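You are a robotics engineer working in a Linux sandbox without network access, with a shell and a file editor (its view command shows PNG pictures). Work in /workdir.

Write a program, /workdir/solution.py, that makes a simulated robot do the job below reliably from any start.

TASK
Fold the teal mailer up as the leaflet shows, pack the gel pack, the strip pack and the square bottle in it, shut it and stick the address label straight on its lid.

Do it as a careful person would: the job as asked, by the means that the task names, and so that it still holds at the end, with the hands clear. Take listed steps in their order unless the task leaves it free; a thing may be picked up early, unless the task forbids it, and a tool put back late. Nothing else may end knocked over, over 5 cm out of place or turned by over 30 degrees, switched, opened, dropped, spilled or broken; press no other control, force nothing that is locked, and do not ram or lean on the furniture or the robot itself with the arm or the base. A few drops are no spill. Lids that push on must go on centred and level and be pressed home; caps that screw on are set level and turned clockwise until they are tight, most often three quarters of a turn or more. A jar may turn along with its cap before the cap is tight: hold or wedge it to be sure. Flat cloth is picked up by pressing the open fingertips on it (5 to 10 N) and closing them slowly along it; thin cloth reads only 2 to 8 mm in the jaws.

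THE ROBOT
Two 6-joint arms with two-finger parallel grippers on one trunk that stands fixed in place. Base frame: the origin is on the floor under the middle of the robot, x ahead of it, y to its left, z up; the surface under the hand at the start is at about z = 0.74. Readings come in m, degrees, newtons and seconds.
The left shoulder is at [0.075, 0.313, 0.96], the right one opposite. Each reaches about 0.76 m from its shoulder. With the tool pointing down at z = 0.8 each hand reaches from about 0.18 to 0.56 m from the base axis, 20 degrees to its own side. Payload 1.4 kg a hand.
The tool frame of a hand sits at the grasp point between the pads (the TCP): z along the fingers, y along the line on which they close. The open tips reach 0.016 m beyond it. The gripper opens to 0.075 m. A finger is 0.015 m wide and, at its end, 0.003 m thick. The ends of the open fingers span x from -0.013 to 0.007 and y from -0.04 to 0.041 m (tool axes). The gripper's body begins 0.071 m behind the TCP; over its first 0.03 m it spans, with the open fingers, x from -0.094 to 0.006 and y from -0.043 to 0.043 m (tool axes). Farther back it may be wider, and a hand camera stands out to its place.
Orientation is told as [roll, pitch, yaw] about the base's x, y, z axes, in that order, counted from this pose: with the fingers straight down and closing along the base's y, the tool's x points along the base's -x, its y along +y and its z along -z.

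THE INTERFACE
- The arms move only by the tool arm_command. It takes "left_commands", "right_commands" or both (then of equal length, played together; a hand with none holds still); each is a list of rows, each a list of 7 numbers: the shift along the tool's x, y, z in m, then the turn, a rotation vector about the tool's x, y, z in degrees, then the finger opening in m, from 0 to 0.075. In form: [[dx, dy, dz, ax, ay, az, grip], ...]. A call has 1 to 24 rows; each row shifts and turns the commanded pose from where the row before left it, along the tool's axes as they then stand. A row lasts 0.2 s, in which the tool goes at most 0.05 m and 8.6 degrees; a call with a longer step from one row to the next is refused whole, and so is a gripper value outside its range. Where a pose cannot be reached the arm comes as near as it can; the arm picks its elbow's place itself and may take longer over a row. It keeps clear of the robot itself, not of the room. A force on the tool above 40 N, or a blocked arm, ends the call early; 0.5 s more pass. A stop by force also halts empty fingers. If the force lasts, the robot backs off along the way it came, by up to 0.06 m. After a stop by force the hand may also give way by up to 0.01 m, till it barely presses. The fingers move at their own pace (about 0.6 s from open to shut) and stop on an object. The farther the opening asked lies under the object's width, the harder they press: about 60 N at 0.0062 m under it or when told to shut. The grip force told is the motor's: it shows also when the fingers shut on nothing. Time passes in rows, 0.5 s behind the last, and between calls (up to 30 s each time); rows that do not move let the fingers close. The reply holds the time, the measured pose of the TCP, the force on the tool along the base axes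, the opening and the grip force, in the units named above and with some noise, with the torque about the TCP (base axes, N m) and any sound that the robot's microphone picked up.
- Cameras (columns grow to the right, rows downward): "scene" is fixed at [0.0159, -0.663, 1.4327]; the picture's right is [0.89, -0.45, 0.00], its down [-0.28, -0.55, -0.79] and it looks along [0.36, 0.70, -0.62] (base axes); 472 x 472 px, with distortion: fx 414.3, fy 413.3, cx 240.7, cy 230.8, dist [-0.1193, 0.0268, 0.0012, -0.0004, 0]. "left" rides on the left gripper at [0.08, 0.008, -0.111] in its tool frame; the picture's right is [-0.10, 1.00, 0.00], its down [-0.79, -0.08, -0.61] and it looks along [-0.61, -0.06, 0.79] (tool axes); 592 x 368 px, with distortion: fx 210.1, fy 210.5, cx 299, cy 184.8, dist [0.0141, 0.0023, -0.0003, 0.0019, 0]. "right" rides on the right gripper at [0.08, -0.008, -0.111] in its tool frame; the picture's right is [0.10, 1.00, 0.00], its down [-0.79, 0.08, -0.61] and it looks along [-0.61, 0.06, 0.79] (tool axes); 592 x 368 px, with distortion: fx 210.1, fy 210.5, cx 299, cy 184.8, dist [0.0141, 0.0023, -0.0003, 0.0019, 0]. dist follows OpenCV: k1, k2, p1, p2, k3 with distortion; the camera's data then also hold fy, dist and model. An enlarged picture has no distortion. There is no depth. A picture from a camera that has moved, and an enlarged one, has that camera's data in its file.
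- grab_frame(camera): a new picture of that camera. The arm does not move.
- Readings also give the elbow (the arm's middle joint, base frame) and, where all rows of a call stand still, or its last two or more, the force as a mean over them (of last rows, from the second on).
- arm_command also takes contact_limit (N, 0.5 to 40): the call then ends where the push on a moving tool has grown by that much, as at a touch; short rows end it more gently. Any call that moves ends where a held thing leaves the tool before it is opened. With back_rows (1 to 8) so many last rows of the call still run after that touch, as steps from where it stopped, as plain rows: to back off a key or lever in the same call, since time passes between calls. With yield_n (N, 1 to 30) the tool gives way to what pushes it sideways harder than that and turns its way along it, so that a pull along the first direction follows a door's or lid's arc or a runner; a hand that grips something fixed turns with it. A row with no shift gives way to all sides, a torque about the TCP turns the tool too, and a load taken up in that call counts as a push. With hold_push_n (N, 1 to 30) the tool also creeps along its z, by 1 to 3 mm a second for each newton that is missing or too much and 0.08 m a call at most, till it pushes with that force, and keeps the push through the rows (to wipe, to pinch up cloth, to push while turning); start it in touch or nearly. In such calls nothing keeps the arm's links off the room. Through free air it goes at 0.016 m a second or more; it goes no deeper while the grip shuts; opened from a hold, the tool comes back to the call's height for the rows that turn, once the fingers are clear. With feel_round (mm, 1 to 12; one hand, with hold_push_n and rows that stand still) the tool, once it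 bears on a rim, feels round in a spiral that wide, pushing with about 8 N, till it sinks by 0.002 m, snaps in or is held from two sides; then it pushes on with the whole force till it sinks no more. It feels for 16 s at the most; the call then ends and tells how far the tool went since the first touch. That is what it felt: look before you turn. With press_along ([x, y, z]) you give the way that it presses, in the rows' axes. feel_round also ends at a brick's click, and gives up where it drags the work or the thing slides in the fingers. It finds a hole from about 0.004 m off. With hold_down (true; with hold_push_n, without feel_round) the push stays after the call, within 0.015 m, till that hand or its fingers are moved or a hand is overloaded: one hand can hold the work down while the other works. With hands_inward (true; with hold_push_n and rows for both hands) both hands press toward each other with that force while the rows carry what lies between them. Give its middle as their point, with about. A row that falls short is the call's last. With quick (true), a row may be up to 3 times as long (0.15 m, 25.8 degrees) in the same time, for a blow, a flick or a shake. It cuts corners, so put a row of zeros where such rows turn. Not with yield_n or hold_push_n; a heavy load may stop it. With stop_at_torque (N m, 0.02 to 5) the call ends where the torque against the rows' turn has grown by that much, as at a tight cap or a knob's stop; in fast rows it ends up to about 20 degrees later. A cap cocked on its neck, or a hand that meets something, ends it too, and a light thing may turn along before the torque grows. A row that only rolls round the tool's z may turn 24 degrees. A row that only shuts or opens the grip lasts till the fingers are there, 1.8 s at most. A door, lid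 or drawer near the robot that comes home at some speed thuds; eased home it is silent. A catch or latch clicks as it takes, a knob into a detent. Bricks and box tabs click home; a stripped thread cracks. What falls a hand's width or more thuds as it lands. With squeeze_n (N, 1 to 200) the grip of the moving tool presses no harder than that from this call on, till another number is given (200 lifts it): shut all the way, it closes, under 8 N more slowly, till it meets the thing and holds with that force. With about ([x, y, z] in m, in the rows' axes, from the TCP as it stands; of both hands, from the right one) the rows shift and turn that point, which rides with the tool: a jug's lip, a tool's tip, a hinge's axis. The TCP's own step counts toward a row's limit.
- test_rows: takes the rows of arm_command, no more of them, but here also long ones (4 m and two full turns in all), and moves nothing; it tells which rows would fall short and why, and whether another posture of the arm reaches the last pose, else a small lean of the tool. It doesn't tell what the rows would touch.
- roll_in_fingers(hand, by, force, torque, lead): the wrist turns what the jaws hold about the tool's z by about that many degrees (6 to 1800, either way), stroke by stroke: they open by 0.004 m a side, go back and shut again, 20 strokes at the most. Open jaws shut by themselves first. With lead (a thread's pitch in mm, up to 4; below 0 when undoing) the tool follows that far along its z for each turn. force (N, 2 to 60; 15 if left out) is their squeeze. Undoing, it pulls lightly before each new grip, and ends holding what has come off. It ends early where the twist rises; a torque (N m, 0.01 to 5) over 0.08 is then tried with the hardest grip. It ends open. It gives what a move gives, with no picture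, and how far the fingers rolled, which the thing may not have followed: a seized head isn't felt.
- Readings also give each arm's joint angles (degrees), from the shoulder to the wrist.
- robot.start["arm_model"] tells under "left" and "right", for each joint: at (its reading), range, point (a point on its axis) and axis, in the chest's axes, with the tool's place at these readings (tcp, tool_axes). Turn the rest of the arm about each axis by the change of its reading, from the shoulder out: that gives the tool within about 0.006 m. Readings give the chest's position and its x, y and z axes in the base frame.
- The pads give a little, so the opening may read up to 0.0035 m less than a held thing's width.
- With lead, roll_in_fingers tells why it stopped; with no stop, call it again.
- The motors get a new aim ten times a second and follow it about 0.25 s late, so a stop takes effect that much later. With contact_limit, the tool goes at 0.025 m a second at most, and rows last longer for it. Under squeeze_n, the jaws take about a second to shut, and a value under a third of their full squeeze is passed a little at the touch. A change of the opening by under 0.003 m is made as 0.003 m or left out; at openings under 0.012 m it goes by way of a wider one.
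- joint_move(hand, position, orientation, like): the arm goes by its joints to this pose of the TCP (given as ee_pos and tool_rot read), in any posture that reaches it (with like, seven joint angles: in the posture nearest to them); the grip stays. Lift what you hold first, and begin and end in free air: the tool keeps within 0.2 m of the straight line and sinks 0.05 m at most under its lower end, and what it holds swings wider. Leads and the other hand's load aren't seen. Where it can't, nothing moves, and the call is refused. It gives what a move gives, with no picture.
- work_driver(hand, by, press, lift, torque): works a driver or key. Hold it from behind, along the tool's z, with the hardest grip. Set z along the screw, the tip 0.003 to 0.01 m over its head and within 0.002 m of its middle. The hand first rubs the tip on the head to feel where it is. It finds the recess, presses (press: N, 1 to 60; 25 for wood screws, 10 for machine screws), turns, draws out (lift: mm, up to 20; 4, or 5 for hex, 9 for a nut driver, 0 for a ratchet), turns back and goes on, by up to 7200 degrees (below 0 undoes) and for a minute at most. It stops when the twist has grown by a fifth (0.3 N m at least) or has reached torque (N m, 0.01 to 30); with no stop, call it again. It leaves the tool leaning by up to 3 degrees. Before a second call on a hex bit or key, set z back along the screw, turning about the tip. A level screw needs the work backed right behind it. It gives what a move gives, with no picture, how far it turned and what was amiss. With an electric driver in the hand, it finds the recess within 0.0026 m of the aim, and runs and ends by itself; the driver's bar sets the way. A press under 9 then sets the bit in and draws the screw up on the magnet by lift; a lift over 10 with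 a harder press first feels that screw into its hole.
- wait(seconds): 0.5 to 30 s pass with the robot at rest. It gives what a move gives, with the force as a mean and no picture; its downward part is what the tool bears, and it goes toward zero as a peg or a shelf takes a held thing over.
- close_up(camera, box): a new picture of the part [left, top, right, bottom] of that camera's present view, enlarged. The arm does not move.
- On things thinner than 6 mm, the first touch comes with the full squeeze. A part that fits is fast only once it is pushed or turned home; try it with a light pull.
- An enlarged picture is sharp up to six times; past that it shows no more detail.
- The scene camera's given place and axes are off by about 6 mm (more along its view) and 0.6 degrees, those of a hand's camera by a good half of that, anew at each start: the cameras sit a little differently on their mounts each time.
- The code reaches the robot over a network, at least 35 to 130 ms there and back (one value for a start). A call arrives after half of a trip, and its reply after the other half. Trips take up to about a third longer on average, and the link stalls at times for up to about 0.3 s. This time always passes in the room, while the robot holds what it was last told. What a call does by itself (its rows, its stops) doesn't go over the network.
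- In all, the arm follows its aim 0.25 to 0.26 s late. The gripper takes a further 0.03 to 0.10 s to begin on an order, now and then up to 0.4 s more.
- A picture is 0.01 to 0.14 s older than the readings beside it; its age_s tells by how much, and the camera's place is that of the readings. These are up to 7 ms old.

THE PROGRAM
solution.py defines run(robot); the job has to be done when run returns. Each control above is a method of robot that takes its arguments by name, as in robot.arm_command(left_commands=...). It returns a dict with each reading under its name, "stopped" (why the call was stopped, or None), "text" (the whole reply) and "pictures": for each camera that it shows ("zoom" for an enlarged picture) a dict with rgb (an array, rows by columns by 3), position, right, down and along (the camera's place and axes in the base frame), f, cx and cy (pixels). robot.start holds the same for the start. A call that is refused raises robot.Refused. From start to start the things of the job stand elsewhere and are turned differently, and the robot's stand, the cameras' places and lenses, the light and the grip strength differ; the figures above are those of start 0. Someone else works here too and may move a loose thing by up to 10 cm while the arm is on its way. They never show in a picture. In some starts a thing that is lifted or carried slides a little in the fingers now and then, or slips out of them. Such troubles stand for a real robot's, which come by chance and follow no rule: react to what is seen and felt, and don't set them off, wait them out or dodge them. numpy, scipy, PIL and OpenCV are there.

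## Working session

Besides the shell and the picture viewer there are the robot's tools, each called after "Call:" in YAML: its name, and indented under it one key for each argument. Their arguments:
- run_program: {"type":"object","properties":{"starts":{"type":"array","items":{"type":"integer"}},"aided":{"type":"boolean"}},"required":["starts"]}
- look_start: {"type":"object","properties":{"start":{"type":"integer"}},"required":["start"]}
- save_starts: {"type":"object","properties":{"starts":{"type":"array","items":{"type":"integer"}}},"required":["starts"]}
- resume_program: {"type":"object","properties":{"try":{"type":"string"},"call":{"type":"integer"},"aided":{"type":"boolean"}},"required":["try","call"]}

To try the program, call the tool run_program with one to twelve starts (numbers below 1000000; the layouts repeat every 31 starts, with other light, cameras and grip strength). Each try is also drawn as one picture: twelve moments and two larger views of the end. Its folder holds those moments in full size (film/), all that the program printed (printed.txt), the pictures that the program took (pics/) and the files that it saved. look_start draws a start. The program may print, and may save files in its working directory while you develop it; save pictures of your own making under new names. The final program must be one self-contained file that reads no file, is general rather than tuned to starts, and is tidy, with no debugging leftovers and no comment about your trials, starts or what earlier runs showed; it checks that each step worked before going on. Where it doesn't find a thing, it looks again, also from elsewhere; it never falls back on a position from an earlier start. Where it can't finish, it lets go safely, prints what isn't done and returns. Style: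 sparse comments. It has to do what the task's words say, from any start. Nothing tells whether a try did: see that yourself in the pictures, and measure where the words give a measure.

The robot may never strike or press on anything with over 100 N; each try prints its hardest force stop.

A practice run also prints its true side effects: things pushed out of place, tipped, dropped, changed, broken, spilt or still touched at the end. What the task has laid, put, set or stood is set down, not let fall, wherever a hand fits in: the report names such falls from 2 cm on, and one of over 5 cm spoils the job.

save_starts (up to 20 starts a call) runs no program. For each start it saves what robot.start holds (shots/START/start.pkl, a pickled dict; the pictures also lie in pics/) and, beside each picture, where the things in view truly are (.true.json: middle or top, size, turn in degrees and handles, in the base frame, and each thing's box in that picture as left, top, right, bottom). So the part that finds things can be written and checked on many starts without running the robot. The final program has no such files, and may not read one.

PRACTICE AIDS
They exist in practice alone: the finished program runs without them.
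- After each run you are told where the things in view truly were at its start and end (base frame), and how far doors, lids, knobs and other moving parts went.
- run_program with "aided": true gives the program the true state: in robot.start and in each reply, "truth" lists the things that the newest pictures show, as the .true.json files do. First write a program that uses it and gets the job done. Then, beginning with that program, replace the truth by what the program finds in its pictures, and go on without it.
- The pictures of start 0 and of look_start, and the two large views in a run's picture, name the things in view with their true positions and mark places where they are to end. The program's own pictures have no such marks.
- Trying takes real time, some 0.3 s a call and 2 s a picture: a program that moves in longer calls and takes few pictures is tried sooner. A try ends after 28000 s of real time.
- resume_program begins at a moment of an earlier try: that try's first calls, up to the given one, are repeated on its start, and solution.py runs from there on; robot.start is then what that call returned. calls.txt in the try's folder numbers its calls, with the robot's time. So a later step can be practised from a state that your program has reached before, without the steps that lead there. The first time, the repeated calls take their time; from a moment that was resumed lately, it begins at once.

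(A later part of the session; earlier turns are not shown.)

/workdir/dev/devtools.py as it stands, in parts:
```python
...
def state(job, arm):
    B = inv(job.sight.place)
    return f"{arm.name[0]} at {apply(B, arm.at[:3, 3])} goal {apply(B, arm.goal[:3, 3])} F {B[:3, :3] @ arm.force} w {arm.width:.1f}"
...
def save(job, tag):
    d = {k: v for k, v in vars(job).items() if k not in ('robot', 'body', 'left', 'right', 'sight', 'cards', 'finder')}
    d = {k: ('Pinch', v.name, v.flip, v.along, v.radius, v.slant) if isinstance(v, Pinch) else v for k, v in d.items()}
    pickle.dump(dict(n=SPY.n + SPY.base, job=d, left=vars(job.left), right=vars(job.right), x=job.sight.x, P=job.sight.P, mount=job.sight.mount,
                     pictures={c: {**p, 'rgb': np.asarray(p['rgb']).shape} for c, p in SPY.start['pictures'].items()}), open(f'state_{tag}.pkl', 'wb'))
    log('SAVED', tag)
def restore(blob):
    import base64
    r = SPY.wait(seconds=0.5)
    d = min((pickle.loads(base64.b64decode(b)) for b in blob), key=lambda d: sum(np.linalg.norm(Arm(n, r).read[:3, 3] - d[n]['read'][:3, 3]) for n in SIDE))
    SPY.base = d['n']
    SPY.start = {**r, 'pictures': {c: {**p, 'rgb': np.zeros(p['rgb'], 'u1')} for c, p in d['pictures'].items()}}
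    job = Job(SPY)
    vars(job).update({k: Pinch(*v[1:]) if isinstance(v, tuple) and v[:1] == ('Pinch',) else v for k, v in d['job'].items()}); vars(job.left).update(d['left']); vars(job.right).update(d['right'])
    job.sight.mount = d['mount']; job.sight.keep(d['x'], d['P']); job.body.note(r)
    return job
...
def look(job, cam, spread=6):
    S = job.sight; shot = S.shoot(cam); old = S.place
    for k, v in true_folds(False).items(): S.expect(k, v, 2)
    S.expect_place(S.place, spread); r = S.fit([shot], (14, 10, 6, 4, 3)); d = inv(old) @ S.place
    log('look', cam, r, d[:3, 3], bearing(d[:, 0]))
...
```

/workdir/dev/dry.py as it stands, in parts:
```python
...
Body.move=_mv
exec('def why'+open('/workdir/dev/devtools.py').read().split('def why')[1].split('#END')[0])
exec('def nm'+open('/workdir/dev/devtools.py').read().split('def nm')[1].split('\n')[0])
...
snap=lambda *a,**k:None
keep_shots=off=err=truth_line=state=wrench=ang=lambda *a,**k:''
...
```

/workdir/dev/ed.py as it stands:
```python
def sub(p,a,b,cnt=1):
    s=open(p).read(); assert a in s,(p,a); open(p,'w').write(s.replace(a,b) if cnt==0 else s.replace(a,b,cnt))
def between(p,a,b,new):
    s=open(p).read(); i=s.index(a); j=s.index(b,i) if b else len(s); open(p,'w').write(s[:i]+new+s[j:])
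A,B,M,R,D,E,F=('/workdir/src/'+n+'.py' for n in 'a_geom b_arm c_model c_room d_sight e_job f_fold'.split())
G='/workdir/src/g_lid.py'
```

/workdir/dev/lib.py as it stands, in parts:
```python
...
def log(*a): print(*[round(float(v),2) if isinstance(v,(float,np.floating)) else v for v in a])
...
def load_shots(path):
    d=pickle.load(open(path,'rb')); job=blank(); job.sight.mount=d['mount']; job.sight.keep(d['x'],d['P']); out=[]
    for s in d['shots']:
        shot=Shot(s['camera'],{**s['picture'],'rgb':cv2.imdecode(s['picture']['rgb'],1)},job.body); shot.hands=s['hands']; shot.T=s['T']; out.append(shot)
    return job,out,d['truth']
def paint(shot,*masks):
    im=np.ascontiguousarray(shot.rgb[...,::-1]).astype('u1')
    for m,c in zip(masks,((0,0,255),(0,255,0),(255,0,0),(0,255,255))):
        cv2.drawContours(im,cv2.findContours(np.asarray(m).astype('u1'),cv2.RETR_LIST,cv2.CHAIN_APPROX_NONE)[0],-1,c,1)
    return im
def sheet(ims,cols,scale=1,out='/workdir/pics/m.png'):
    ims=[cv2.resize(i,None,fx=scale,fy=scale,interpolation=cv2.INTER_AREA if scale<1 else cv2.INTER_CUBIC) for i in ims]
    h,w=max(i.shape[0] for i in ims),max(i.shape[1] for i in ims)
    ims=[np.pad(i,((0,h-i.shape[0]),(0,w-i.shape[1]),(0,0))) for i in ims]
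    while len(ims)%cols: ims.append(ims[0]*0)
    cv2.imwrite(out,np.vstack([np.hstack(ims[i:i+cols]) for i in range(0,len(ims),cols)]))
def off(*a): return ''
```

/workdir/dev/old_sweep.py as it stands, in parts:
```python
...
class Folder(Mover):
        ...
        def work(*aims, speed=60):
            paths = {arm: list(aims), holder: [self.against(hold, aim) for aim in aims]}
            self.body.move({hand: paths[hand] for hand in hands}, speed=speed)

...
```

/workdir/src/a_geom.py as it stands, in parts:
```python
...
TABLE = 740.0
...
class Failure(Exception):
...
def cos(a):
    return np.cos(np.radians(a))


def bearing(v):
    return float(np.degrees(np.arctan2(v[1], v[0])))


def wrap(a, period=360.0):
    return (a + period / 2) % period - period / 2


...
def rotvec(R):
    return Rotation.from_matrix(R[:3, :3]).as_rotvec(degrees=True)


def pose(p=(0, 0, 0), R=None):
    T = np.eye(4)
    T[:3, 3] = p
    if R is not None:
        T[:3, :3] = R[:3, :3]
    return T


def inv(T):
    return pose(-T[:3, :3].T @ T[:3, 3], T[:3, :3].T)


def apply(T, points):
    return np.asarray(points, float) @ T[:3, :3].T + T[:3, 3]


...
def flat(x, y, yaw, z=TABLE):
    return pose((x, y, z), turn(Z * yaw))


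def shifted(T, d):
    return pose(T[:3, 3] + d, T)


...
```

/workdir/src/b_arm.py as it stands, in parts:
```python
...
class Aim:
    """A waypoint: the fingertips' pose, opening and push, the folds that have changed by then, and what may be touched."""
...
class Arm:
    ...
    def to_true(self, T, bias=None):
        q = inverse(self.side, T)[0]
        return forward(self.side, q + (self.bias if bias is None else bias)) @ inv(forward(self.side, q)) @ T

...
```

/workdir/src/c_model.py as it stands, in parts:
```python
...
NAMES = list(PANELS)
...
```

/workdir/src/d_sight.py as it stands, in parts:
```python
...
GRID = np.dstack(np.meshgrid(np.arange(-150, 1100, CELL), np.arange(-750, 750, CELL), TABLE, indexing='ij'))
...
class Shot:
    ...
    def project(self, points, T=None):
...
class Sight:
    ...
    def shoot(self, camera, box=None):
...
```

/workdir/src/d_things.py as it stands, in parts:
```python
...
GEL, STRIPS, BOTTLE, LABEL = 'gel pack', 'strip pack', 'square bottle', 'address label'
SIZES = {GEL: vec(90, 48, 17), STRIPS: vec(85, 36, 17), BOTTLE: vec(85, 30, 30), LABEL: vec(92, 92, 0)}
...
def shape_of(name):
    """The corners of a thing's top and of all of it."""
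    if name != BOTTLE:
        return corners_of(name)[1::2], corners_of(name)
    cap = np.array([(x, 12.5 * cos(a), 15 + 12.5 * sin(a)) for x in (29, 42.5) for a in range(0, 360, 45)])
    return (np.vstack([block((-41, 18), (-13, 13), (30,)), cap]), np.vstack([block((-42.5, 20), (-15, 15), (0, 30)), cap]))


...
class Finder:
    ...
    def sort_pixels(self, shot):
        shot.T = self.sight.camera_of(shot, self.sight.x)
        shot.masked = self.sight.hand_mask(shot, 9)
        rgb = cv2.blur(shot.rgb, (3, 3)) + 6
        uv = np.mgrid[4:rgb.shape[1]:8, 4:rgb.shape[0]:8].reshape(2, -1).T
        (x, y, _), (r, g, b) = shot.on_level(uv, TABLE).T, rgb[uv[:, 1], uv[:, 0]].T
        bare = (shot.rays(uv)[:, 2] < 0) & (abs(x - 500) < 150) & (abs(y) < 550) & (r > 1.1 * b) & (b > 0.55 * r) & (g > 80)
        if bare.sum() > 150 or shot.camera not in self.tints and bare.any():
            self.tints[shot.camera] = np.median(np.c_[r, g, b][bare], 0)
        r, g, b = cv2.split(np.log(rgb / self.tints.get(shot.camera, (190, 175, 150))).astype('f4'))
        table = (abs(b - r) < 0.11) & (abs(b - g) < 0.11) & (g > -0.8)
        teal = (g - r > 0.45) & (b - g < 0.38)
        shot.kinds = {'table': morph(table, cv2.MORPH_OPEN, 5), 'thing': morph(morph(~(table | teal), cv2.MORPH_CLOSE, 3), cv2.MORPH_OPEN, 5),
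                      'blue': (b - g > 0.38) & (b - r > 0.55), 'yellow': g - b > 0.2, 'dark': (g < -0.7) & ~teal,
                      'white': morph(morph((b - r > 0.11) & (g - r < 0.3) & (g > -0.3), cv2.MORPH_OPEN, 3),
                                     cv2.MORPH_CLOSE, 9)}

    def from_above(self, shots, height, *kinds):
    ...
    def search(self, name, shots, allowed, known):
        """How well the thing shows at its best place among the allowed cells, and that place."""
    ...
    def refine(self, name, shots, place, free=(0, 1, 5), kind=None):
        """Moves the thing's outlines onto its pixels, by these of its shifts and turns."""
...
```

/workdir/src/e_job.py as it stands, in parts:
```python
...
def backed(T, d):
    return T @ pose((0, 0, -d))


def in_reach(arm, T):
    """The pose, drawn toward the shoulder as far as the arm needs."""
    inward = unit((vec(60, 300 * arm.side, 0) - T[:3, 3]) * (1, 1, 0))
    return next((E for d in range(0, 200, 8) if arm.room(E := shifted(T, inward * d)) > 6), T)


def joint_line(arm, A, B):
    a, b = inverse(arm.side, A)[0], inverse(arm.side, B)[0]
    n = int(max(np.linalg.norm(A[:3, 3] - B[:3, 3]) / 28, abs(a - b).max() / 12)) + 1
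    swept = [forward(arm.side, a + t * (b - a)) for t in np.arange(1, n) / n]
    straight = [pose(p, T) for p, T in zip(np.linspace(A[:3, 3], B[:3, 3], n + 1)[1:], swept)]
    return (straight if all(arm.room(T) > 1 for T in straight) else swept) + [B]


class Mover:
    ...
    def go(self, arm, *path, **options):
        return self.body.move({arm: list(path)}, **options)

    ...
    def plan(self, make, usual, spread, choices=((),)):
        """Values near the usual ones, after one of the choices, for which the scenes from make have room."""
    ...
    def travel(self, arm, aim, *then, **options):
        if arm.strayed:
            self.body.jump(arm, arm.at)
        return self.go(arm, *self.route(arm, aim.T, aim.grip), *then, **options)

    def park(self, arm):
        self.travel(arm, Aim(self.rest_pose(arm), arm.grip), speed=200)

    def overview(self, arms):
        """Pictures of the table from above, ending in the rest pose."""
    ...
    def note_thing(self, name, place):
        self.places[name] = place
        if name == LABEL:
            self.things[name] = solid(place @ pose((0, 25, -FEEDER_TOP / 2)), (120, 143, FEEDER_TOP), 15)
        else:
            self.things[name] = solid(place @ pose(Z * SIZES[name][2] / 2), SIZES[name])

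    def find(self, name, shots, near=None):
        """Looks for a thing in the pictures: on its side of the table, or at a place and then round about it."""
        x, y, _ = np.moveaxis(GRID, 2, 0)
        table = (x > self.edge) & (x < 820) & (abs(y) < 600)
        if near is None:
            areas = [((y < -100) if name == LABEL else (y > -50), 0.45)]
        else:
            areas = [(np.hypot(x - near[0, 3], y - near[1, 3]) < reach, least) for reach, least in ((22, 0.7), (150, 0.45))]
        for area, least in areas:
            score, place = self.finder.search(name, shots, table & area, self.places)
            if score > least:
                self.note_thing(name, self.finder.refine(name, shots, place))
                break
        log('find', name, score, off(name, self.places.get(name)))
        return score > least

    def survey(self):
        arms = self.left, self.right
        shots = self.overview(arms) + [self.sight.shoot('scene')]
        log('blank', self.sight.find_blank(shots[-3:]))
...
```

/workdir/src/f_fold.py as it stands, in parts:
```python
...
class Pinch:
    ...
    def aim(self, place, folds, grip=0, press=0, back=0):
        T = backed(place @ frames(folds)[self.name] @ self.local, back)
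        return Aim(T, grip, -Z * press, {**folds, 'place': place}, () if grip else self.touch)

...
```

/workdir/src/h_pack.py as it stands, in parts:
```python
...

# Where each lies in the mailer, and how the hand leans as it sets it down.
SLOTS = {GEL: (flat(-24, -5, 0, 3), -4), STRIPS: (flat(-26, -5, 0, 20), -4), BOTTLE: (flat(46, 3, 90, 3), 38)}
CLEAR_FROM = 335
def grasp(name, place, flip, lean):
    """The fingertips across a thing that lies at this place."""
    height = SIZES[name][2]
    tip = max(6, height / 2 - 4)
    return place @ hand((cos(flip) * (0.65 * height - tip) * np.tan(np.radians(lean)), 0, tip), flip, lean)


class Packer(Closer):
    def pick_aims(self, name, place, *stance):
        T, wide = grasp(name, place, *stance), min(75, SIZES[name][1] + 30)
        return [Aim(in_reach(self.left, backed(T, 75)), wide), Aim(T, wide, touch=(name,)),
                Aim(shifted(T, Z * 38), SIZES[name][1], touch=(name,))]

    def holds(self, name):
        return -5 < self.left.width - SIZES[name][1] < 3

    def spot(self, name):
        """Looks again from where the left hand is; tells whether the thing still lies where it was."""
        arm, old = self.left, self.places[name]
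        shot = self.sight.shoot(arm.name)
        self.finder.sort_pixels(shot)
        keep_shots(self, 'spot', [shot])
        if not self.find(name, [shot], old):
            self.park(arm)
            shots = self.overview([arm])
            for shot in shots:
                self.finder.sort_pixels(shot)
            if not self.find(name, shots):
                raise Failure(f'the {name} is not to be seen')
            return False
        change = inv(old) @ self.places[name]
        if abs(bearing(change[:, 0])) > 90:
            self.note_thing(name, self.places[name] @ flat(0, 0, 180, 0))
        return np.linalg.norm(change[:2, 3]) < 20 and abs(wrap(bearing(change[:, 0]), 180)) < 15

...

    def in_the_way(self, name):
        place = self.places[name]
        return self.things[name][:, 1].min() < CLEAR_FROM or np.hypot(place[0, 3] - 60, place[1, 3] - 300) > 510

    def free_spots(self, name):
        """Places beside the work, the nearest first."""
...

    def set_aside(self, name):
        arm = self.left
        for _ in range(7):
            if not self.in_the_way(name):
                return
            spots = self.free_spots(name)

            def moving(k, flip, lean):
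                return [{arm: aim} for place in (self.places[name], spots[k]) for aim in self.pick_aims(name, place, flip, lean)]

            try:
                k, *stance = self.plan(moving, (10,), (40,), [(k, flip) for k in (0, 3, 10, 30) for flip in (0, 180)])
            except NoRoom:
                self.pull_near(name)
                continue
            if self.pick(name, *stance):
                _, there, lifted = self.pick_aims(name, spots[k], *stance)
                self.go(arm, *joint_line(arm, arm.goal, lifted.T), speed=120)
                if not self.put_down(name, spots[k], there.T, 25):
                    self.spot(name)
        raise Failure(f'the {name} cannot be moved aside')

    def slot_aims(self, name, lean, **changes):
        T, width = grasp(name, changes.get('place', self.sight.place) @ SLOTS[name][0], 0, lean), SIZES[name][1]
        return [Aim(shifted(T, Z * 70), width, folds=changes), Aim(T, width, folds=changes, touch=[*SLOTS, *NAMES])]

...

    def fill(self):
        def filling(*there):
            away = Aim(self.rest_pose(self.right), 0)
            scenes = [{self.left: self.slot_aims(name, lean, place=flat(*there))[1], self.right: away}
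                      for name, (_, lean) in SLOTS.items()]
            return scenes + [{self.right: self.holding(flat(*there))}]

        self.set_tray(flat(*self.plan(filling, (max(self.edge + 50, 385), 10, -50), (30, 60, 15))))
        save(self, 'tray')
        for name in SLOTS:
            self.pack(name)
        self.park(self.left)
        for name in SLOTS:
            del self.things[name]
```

```bash
cd /workdir && cat > /tmp/p.py <<'EOF'
exec(open('/workdir/dev/ed.py').read())
T='/workdir/src/d_things.py'; H='/workdir/src/h_pack.py'
sub(T,"""cv2.MORPH_CLOSE, 9)}""","""cv2.MORPH_CLOSE, 9)}
        shot.kinds.update({'not card': ~teal, 'not card or blue': ~teal & (b - r < 0.4)})""")
sub(E,"""            if score > least:
                self.note_thing(name, self.finder.refine(name, shots, place))
                break
        log('find', name, score, off(name, self.places.get(name)))
        return score > least
""","""            if score > least:
                fitted = self.finder.refine(name, shots, place)
                if np.linalg.norm((fitted - place)[:3, 3]) < 22:
                    self.note_thing(name, fitted)
                    log('find', name, score, off(name, fitted))
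                    return True
        log('missed', name, score)
        return False
""")
sub(H,"""# Where each lies in the mailer, and how the hand leans as it sets it down.
SLOTS = {GEL: (flat(-24, -5, 0, 3), -4), STRIPS: (flat(-26, -5, 0, 20), -4), BOTTLE: (flat(46, 3, 90, 3), 38)}""",
"""# Where each lies in the mailer, how the hand leans as it sets it down, and how far before that place it comes down.
SLOTS = {GEL: (flat(-24, -5, 0, 3), -4, 0), STRIPS: (flat(-26, -5, 0, 20), -4, 0), BOTTLE: (flat(46, 9, 90, 3), 42, 7)}""")
sub(H,"return -5 < self.left.width","return -3.5 < self.left.width")
between(H,"    def spot(","    def in_the_way",'''    def glance(self, arm):
        shot = self.sight.shoot(arm.name)
        self.finder.sort_pixels(shot)
        return shot

    def spot(self, name):
        """Looks again from where the left hand is; tells whether the thing still lies where it was."""
        arm, old = self.left, self.places[name]
        if not self.find(name, [self.glance(arm)], old):
            self.park(arm)
            shots = self.overview([arm])
            for shot in shots:
                self.finder.sort_pixels(shot)
            keep_shots(self, 'lost', shots)
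            if not self.find(name, shots):
                raise Failure(f'the {name} is not to be seen')
            return False
        change = inv(old) @ self.places[name]
        if abs(bearing(change[:, 0])) > 90:
            self.note_thing(name, self.places[name] @ flat(0, 0, 180, 0))
        return np.linalg.norm(change[:2, 3]) < 20 and abs(wrap(bearing(change[:, 0]), 180)) < 15

    def pick(self, name, flip, lean):
        arm = self.left
        self.travel(arm, self.pick_aims(name, self.places[name], flip, min(lean, 5))[0], rest=1)
        if not self.spot(name):
            return False
        above, there, lifted = self.pick_aims(name, self.places[name], flip, lean)
        self.go(arm, above, Aim(backed(there.T, 35), there.grip))
        self.go(arm, there, speed=90, rest=1)
        self.go(arm, Aim(there.T, 0), rest=8, squeeze_n=10)
        if arm.width > SIZES[name][1] + 1:
            self.go(arm, Aim(there.T, 0), rest=5)
        log('picked', name, arm.width, state(self, arm))
        self.in_hand = inv(arm.at) @ self.places[name]
        if self.holds(name):
            self.go(arm, Aim(lifted.T, 0), speed=80)
        if not self.holds(name):
            self.go(arm, Aim(arm.goal, there.grip), above, squeeze_n=200)
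            return False
        del self.things[name]
        return True

    def put_down(self, name, place, T, play, *way):
        """Lowers the held thing till it rests, lets go and draws back; tells whether all of that went as it should."""
        arm = self.left
        self.go(arm, *(way or [shifted(T, Z * 10)]), speed=70, rest=1)
        kept = self.holds(name)
        self.go(arm, Aim(T, 0, -Z * 1.5), speed=25, rest=1)
        log('down', name, state(self, arm))
        self.go(arm, Aim(T, SIZES[name][1] + play), rest=3, squeeze_n=200)
        self.go(arm, backed(T, 30), in_reach(arm, backed(T, 85)), speed=90)
        self.note_thing(name, place)
        return kept

''')
between(H,"    def slot_aims","    def fill(",'''    def slot_aims(self, name, lean, slid=0, **changes):
        place, (slot, _, ahead) = changes.get('place', self.sight.place), SLOTS[name]
        T, width = grasp(name, place @ slot @ pose(-X * slid), 0, lean), SIZES[name][1]
        over = shifted(T, Z * 70 - place[:3, 1] * ahead)
        return [Aim(over, width, folds=changes), Aim(T, width, folds=changes, touch=[*SLOTS, *NAMES])]

    def slid_in_hand(self, name, flip):
        """How far the held thing lies off its place between the fingers, along its length."""
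        expected = self.left.at @ self.in_hand
        shot = self.glance(self.left)
        keep_shots(self, 'over', [shot])
        seen = self.finder.refine(name, [shot], expected, (0, 4), 'not card or blue' if name == STRIPS else 'not card')
        log('in hand', (inv(expected) @ seen)[:3, 3], rotvec(inv(expected) @ seen))
        return (inv(expected) @ seen)[0, 3] * cos(flip)

    def lies_inside(self, name):
        """Whether a thing that has left the fingers shows inside the mailer."""
        inside = (abs(apply(inv(self.sight.place), GRID)[..., :2]) < (70, 35)).all(2)
        score, place = self.finder.search(name, [self.glance(self.left)], inside, {})
        if score > 0.45:
            self.note_thing(name, place)
        return score > 0.45

    def pack(self, name):
        arm, (slot, usual, _) = self.left, SLOTS[name]

        def packing(flip, lean):
            aims = self.pick_aims(name, self.places[name], flip, lean) + self.slot_aims(name, lean)
            return [{arm: aim} for aim in aims]

        for _ in range(5):
            self.set_aside(name, 510)
            flip, lean = self.plan(packing, (usual,), (6,), ((0,), (180,)))
            if not self.pick(name, flip, lean):
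                continue
            self.look(self.right, moved=6)
            over = self.slot_aims(name, lean)[0].T
            beside, before = (pose(apply(self.sight.place, (x, y, over[2, 3] - TABLE)), over) for x, y in ((-265, 50), (-190, -25)))
            self.go(arm, *joint_line(arm, arm.goal, in_reach(arm, shifted(arm.goal, Z * 35))), speed=120)
            self.travel(arm, Aim(beside, 0), before, over, speed=120, rest=1)
            slid = self.slid_in_hand(name, flip) if self.holds(name) else np.inf
            if abs(slid) < 14:
                over, T = (aim.T for aim in self.slot_aims(name, lean, slid))
                done = self.put_down(name, self.sight.place @ slot, T, 8, over, shifted(over, -Z * 62), shifted(T, Z * 4))
                snap(self, 'packed', ('left',), arm=arm)
                log('packed', name, off(name, self.places[name]))
            done = abs(slid) < 14 and done or not self.holds(name) and self.lies_inside(name)
            self.go(arm, shifted(before, Z * 15), shifted(beside, Z * 15))
            if done:
                return
            above, there, lifted = self.pick_aims(name, self.places[name], flip, lean)
            if self.holds(name):
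                self.travel(arm, Aim(lifted.T, 0))
                self.put_down(name, self.places[name], there.T, 25)
            else:
                self.go(arm, Aim(arm.goal, above.grip), squeeze_n=200)
                self.spot(name)
        raise Failure(f'the {name} cannot be packed')

''')
sub(H,"for name, (_, lean) in SLOTS.items()]","for name, (_, lean, _) in SLOTS.items()]")
sub(H,"""    def in_the_way(self, name):
        place = self.places[name]
        return self.things[name][:, 1].min() < CLEAR_FROM or np.hypot(place[0, 3] - 60, place[1, 3] - 300) > 510

""","")
sub(H,"""    def set_aside(self, name):
        arm = self.left
        for _ in range(7):
            if not self.in_the_way(name):
                return
""","""    def set_aside(self, name, clear_from=CLEAR_FROM):
        \"\"\"Moves a thing that lies in the way of the folding, or too far out for packing, to a place beside the work.\"\"\"
        arm = self.left
        for _ in range(7):
            if self.things[name][:, 1].min() > clear_from and np.hypot(*self.places[name][:2, 3] - (60, 300)) < 510:
                return
""")
sub(H,"self.set_aside(name, 510)","self.set_aside(name, -np.inf)")
sub('/workdir/dev/devtools.py',"    job.sight.mount = d['mount']","    job.finder.free, job.finder.tints = d.get('finder', (True, {}))\n    job.sight.mount = d['mount']")
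sub('/workdir/dev/devtools.py',"job=d, left=","job=d, finder=(job.finder.free, job.finder.tints), left=")
EOF
python3 /tmp/p.py; cat dev/dry.py; cat > /tmp/v4.py <<'EOF'
exec(open('/workdir/dev/lib.py').read())
ims=[]
for run in (10,14,20,23):
    fs=sorted(glob.glob(f'/workdir/runs/081_start{run}/shots_*_over.pkl'))
    for f,name in zip(fs,SLOTS):
        job,sh,truth=load_shots(f); s=sh[0]
        sv=load_shots(glob.glob(f'/workdir/runs/081_start{run}/shots_*_survey.pkl')[0])[1]
        for q in sv: job.finder.sort_pixels(q)
        job.finder.sort_pixels(s)
        at=job.left.to_true(s.hands['left'][0]); lean=np.degrees(np.arccos(-at[2,2]))*(1 if name==BOTTLE else -1)
        res=[]
        for flip in (0,180):
            exp_=at@inv(grasp(name,np.eye(4),flip,lean))
            seen=job.finder.refine(name,[s],exp_,(0,4),'not card or blue' if name==STRIPS else 'not card')
            d=inv(exp_)@seen; res.append((round(d[0,3]*cos(flip),1),round(rotvec(d)[1]*cos(flip))))
            m=np.zeros(s.teal.shape,'u1'); cv2.fillConvexPoly(m,cv2.convexHull(s.project(apply(seen,shape_of(name)[1])).astype('i4')),1)
            res.append(m)
        print(run,name,res[0],res[2]); ims.append(paint(s,res[1],res[3])[20:240,200:400])
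sheet(ims,6,1.1)
EOF
rm -f pics/m.png; python3 /tmp/v4.py
```

```text
"""dry.py exp/eN.py state.pkl : runs an experiment with a perfect fake robot"""
import sys,time
exec(open('/workdir/dev/lib.py').read())
job=offline(sys.argv[2]) if sys.argv[2].endswith("pkl") else layout(int(sys.argv[2])) if sys.argv[2].isdigit() else blank(*eval(sys.argv[2]))
class Fake:
    start=job.robot.start; Refused=RuntimeError; t=0; truth={}; n=0; last=start
    def arm_command(self,**k): Fake.t+=.6+.2*len(k.get('left_commands') or k.get('right_commands')); return dict(stopped=None,text='')
    def wait(self,seconds): Fake.t+=seconds
    def joint_move(self,**k): return dict(stopped=None,text='')
    def grab_frame(self,camera): return self.start
    def close_up(self,camera,box): return dict(pictures=dict(zoom=self.start['pictures'][camera]))
SPY=job.robot=job.body.robot=job.sight.robot=Fake()
WIDTH=[4]
Packer.spot=lambda s,n:True
Packer.holds=lambda s,n:True
_pry=Folder.pry_front
def _p(s,*a):
    WIDTH[0]=70; _pry(s,*a); WIDTH[0]=4
Folder.pry_front=_p
def _note(self,r):
    self.clicks+=1
    for a in (self.left,self.right): a.read=a.wanted; a.width=a.grip if a.grip>8 else WIDTH[0]
    return r
Body.note=_note
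Sight.fit=lambda self,*a,**k:1
Shot.overlap=lambda self,place,folds:-abs(folds["front"]-52)
_move=Body.move
def _mv(self,paths,*a,**k):
    if '-v' in sys.argv:
        n=max(map(len,paths.values()))
        sc=[{a:(lambda m:m if isinstance(m,Aim) else Aim(m))(p[min(i,len(p)-1)]) for a,p in paths.items()} for i in range(n)]
        for s in sc:
            for a,m in s.items():
                if m.grip is None: s[a]=Aim(m.T,a.grip,m.push,m.folds)
        print('   move',sys._getframe(1).f_back.f_lineno,[a.name for a in paths],job.room(sc).min(0).round())
    return _move(self,paths,*a,**k)
Body.move=_mv
exec('def why'+open('/workdir/dev/devtools.py').read().split('def why')[1].split('#END')[0])
exec('def nm'+open('/workdir/dev/devtools.py').read().split('def nm')[1].split('\n')[0])
START=0;tf=lambda n:0;Mover.survey=lambda s:None
snap=lambda *a,**k:None
keep_shots=off=err=truth_line=state=wrench=ang=lambda *a,**k:''
def true_things(job,edge): job.edge=edge
def save(job,tag):
    d={k:('Pinch',v.name,v.flip,v.along,v.radius,v.slant) if isinstance(v,Pinch) else v for k,v in vars(job).items() if k not in ('robot','body','left','right','sight','cards','finder')}
    pickle.dump(dict(n=0,job=d,left=vars(job.left),right=vars(job.right),x=job.sight.x,P=job.sight.P,mount=job.sight.mount),open(f'/tmp/dry_{tag}.pkl','wb'))
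_log=log
def log(*a):
    if a[0] not in ('follow','look','pry','picked','packed','steer','pinch','clicks','front taken',''): _log(*a)
exec(open(sys.argv[1]).read())
t0=time.time()
try: experiment(job)
finally: print('robot time',round(Fake.t),'cpu',round(time.time()-t0,1))
10 gel pack (np.float64(0.4), -2) (np.float64(0.4), -2)
10 strip pack (np.float64(-2.4), -4) (np.float64(-2.4), -4)
10 square bottle (np.float64(-29.6), -32) (np.float64(-42.8), 5)
14 gel pack (np.float64(-1.0), 2) (np.float64(-1.0), 2)
14 strip pack (np.float64(-4.4), -6) (np.float64(-4.4), -6)
14 square bottle (np.float64(3.0), 0) (np.float64(-8.6), 2)
20 gel pack (np.float64(-1.0), 2) (np.float64(-1.0), 2)
20 strip pack (np.float64(-3.4), -3) (np.float64(-3.4), -3)
23 gel pack (np.float64(0.0), -5) (np.float64(-0.0), -5)
23 strip pack (np.float64(-4.0), -4) (np.float64(-4.0), -4)
23 square bottle (np.float64(-20.6), -44) (np.float64(-40.0), -2)
```

View /workdir/pics/m.png

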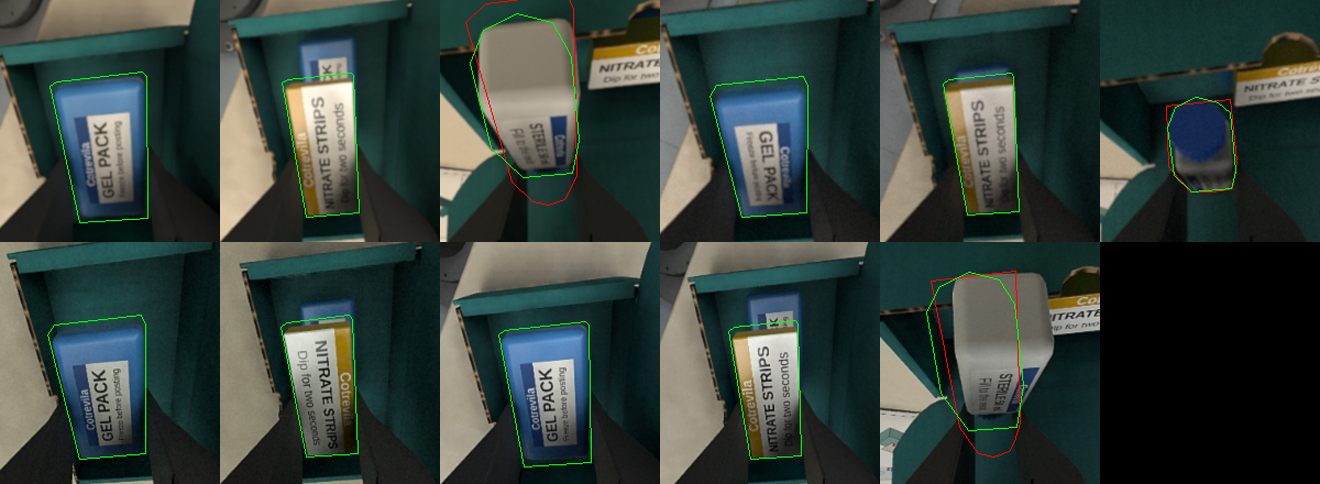

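```bash
cd /workdir && cat > /tmp/p.py <<'EOF'
exec(open('/workdir/dev/ed.py').read())
T='/workdir/src/d_things.py'; H='/workdir/src/h_pack.py'
sub(H,"(flat(46, 9, 90, 3), 42, 7)","(flat(46, 12, 90, 3), 43, 10)")
sub(H,"""            if abs(slid) < 14:
                over, T = (aim.T for aim in self.slot_aims(name, lean, slid))
                done = self.put_down""","""            done = abs(slid) < 20
            if done:
                over, T = (aim.T for aim in self.slot_aims(name, lean, slid - np.clip(slid, -5, 5)))
                done = self.put_down""")
sub(H,"done = abs(slid) < 14 and done or not self.holds(name) and self.lies_inside(name)","done = done or not self.holds(name) and self.lies_inside(name)")
sub('/workdir/dev/dry.py',"Packer.holds=lambda s,n:True","Packer.holds=lambda s,n:True\nPacker.slid_in_hand=lambda s,n,f:0")
sub('/workdir/dev/dry.py',"'picked',","'picked','down',")
EOF
python3 /tmp/p.py; sed -n '/def put_down/,/def free_spots/p' src/h_pack.py | head -14; cat > exp/e54.py <<'EOF'
def experiment(job):
    job.fill()
EOF
for k in 14 20 23 10; do ls runs/081_start$k/state_* | tr '\n' ' ' | sed 's/runs[^ ]*state_//g'; echo; done; python3 dev/dry.py exp/e54.py runs/081_start23/state_tray.pkl | cut -c1-200; python3 dev/dry.py exp/e54.py runs/081_start14/state_tray.pkl | cut -c1-200
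```

```text
    def put_down(self, name, place, T, play, *way):
        """Lowers the held thing till it rests, lets go and draws back; tells whether all of that went as it should."""
        arm = self.left
        self.go(arm, *(way or [shifted(T, Z * 10)]), speed=70, rest=1)
        kept = self.holds(name)
        self.go(arm, Aim(T, 0, -Z * 1.5), speed=25, rest=1)
        log('down', name, state(self, arm))
        self.go(arm, Aim(T, SIZES[name][1] + play), rest=3, squeeze_n=200)
        self.go(arm, backed(T, 30), in_reach(arm, backed(T, 85)), speed=90)
        self.note_thing(name, place)
        return kept

    def free_spots(self, name):
back.pkl cal.pkl clear.pkl ears-1.pkl ears1.pkl front.pkl packed.pkl right.pkl shut.pkl square.pkl tray.pkl tucked.pkl wings.pkl 
back.pkl cal.pkl clear.pkl ears-1.pkl ears1.pkl front.pkl right.pkl tray.pkl 
back.pkl cal.pkl clear.pkl ears-1.pkl ears1.pkl front.pkl right.pkl tray.pkl 
back.pkl cal.pkl clear.pkl ears-1.pkl ears1.pkl front.pkl packed.pkl right.pkl shut.pkl square.pkl tray.pkl tucked.pkl wings.pkl 
plan filling [385.  10. -50.] [ 26.  30. 106.   6.   2.  50.] 0.78 2l.casing:iR=6 3r.finger:wR=2
plan packing [180.  -6.] [ 18.  46. 118.   2.   0.  50.] 1.8 3l.casing:flap=2 3l.finger:lid=0 4l.casing:lid=6
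plan packing [ 0. -5.] [  6.  46. 137.   0.   4.  50.] 1.3 3l.casing:flap=0 4l.casing:lid=5
plan packing [ 0. 43.] [22. 26. 67.  6.  4. 50.] 0.35 4l.casing:iR=6
robot time 106 cpu 4.7
plan filling [426. -34. -55.] [  7.  30. 106.   6.   2.  50.] 1.97 2l.casing:iR=6 3r.finger:wR=2
plan packing [0. 0.] [  6.  51. 170.  -3.   1.  50.] 3.07 3l.casing:flap=2 3l.finger:lid=1 4l.casing:flap=-3
plan packing [180.  -1.] [  6.  50. 155.  -3.   4.  50.] 2.52 3l.casing:flap=0 4l.casing:flap=-3
plan packing [180.  43.] [ 9. 26. 93.  6.  4. 50.] 0.35 4l.casing:iR=6
robot time 104 cpu 6.7
```

```bash
cd /workdir; ls; wc -l src/*.py; ls exp | tail -20; ls runs | tail -5; cat exp/e52.py
```

```text
dev
exp
pics
runs
s000_before.jpg
s000_done.jpg
s000_hover.jpg
s000_laid.jpg
s000_open.jpg
s000_out.jpg
s000_peel.jpg
s000_touch.jpg
shots
solution.py
src
start0
    92 src/a_geom.py
   221 src/b_arm.py
    75 src/c_model.py
   122 src/c_room.py
   299 src/d_sight.py
   134 src/d_things.py
   222 src/e_job.py
   545 src/f_fold.py
   174 src/g_lid.py
   212 src/h_pack.py
    85 src/j_label.py
  2181 total
e40.py
e41.py
e42.py
e43.py
e44.py
e45.py
e46.py
e47.py
e48.py
e49.py
e5.py
e50.py
e51.py
e52.py
e53.py
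e54.py
e6.py
e7.py
e8.py
e9.py
084_start9
085_start9
086_start9
087_start9
088_start5
def experiment(job):
    job.survey()
    save(job, 'cal')
    for name in sorted(SLOTS, key=lambda n: np.hypot(job.places[n][0, 3] - 60, job.places[n][1, 3] - 400)): job.set_aside(name)
    job.park(job.left)
    save(job, 'clear')
    job.fold_front()
    save(job, 'front')
    job.fold_back()
    save(job, 'back')
    job.fold_sides()
    job.fill()
    save(job, 'packed')
    job.close()
    job.park(job.right); job.park(job.left)
    snap(job, 'shut', ('scene', 'left', 'right'))
    save(job, 'shut')
```

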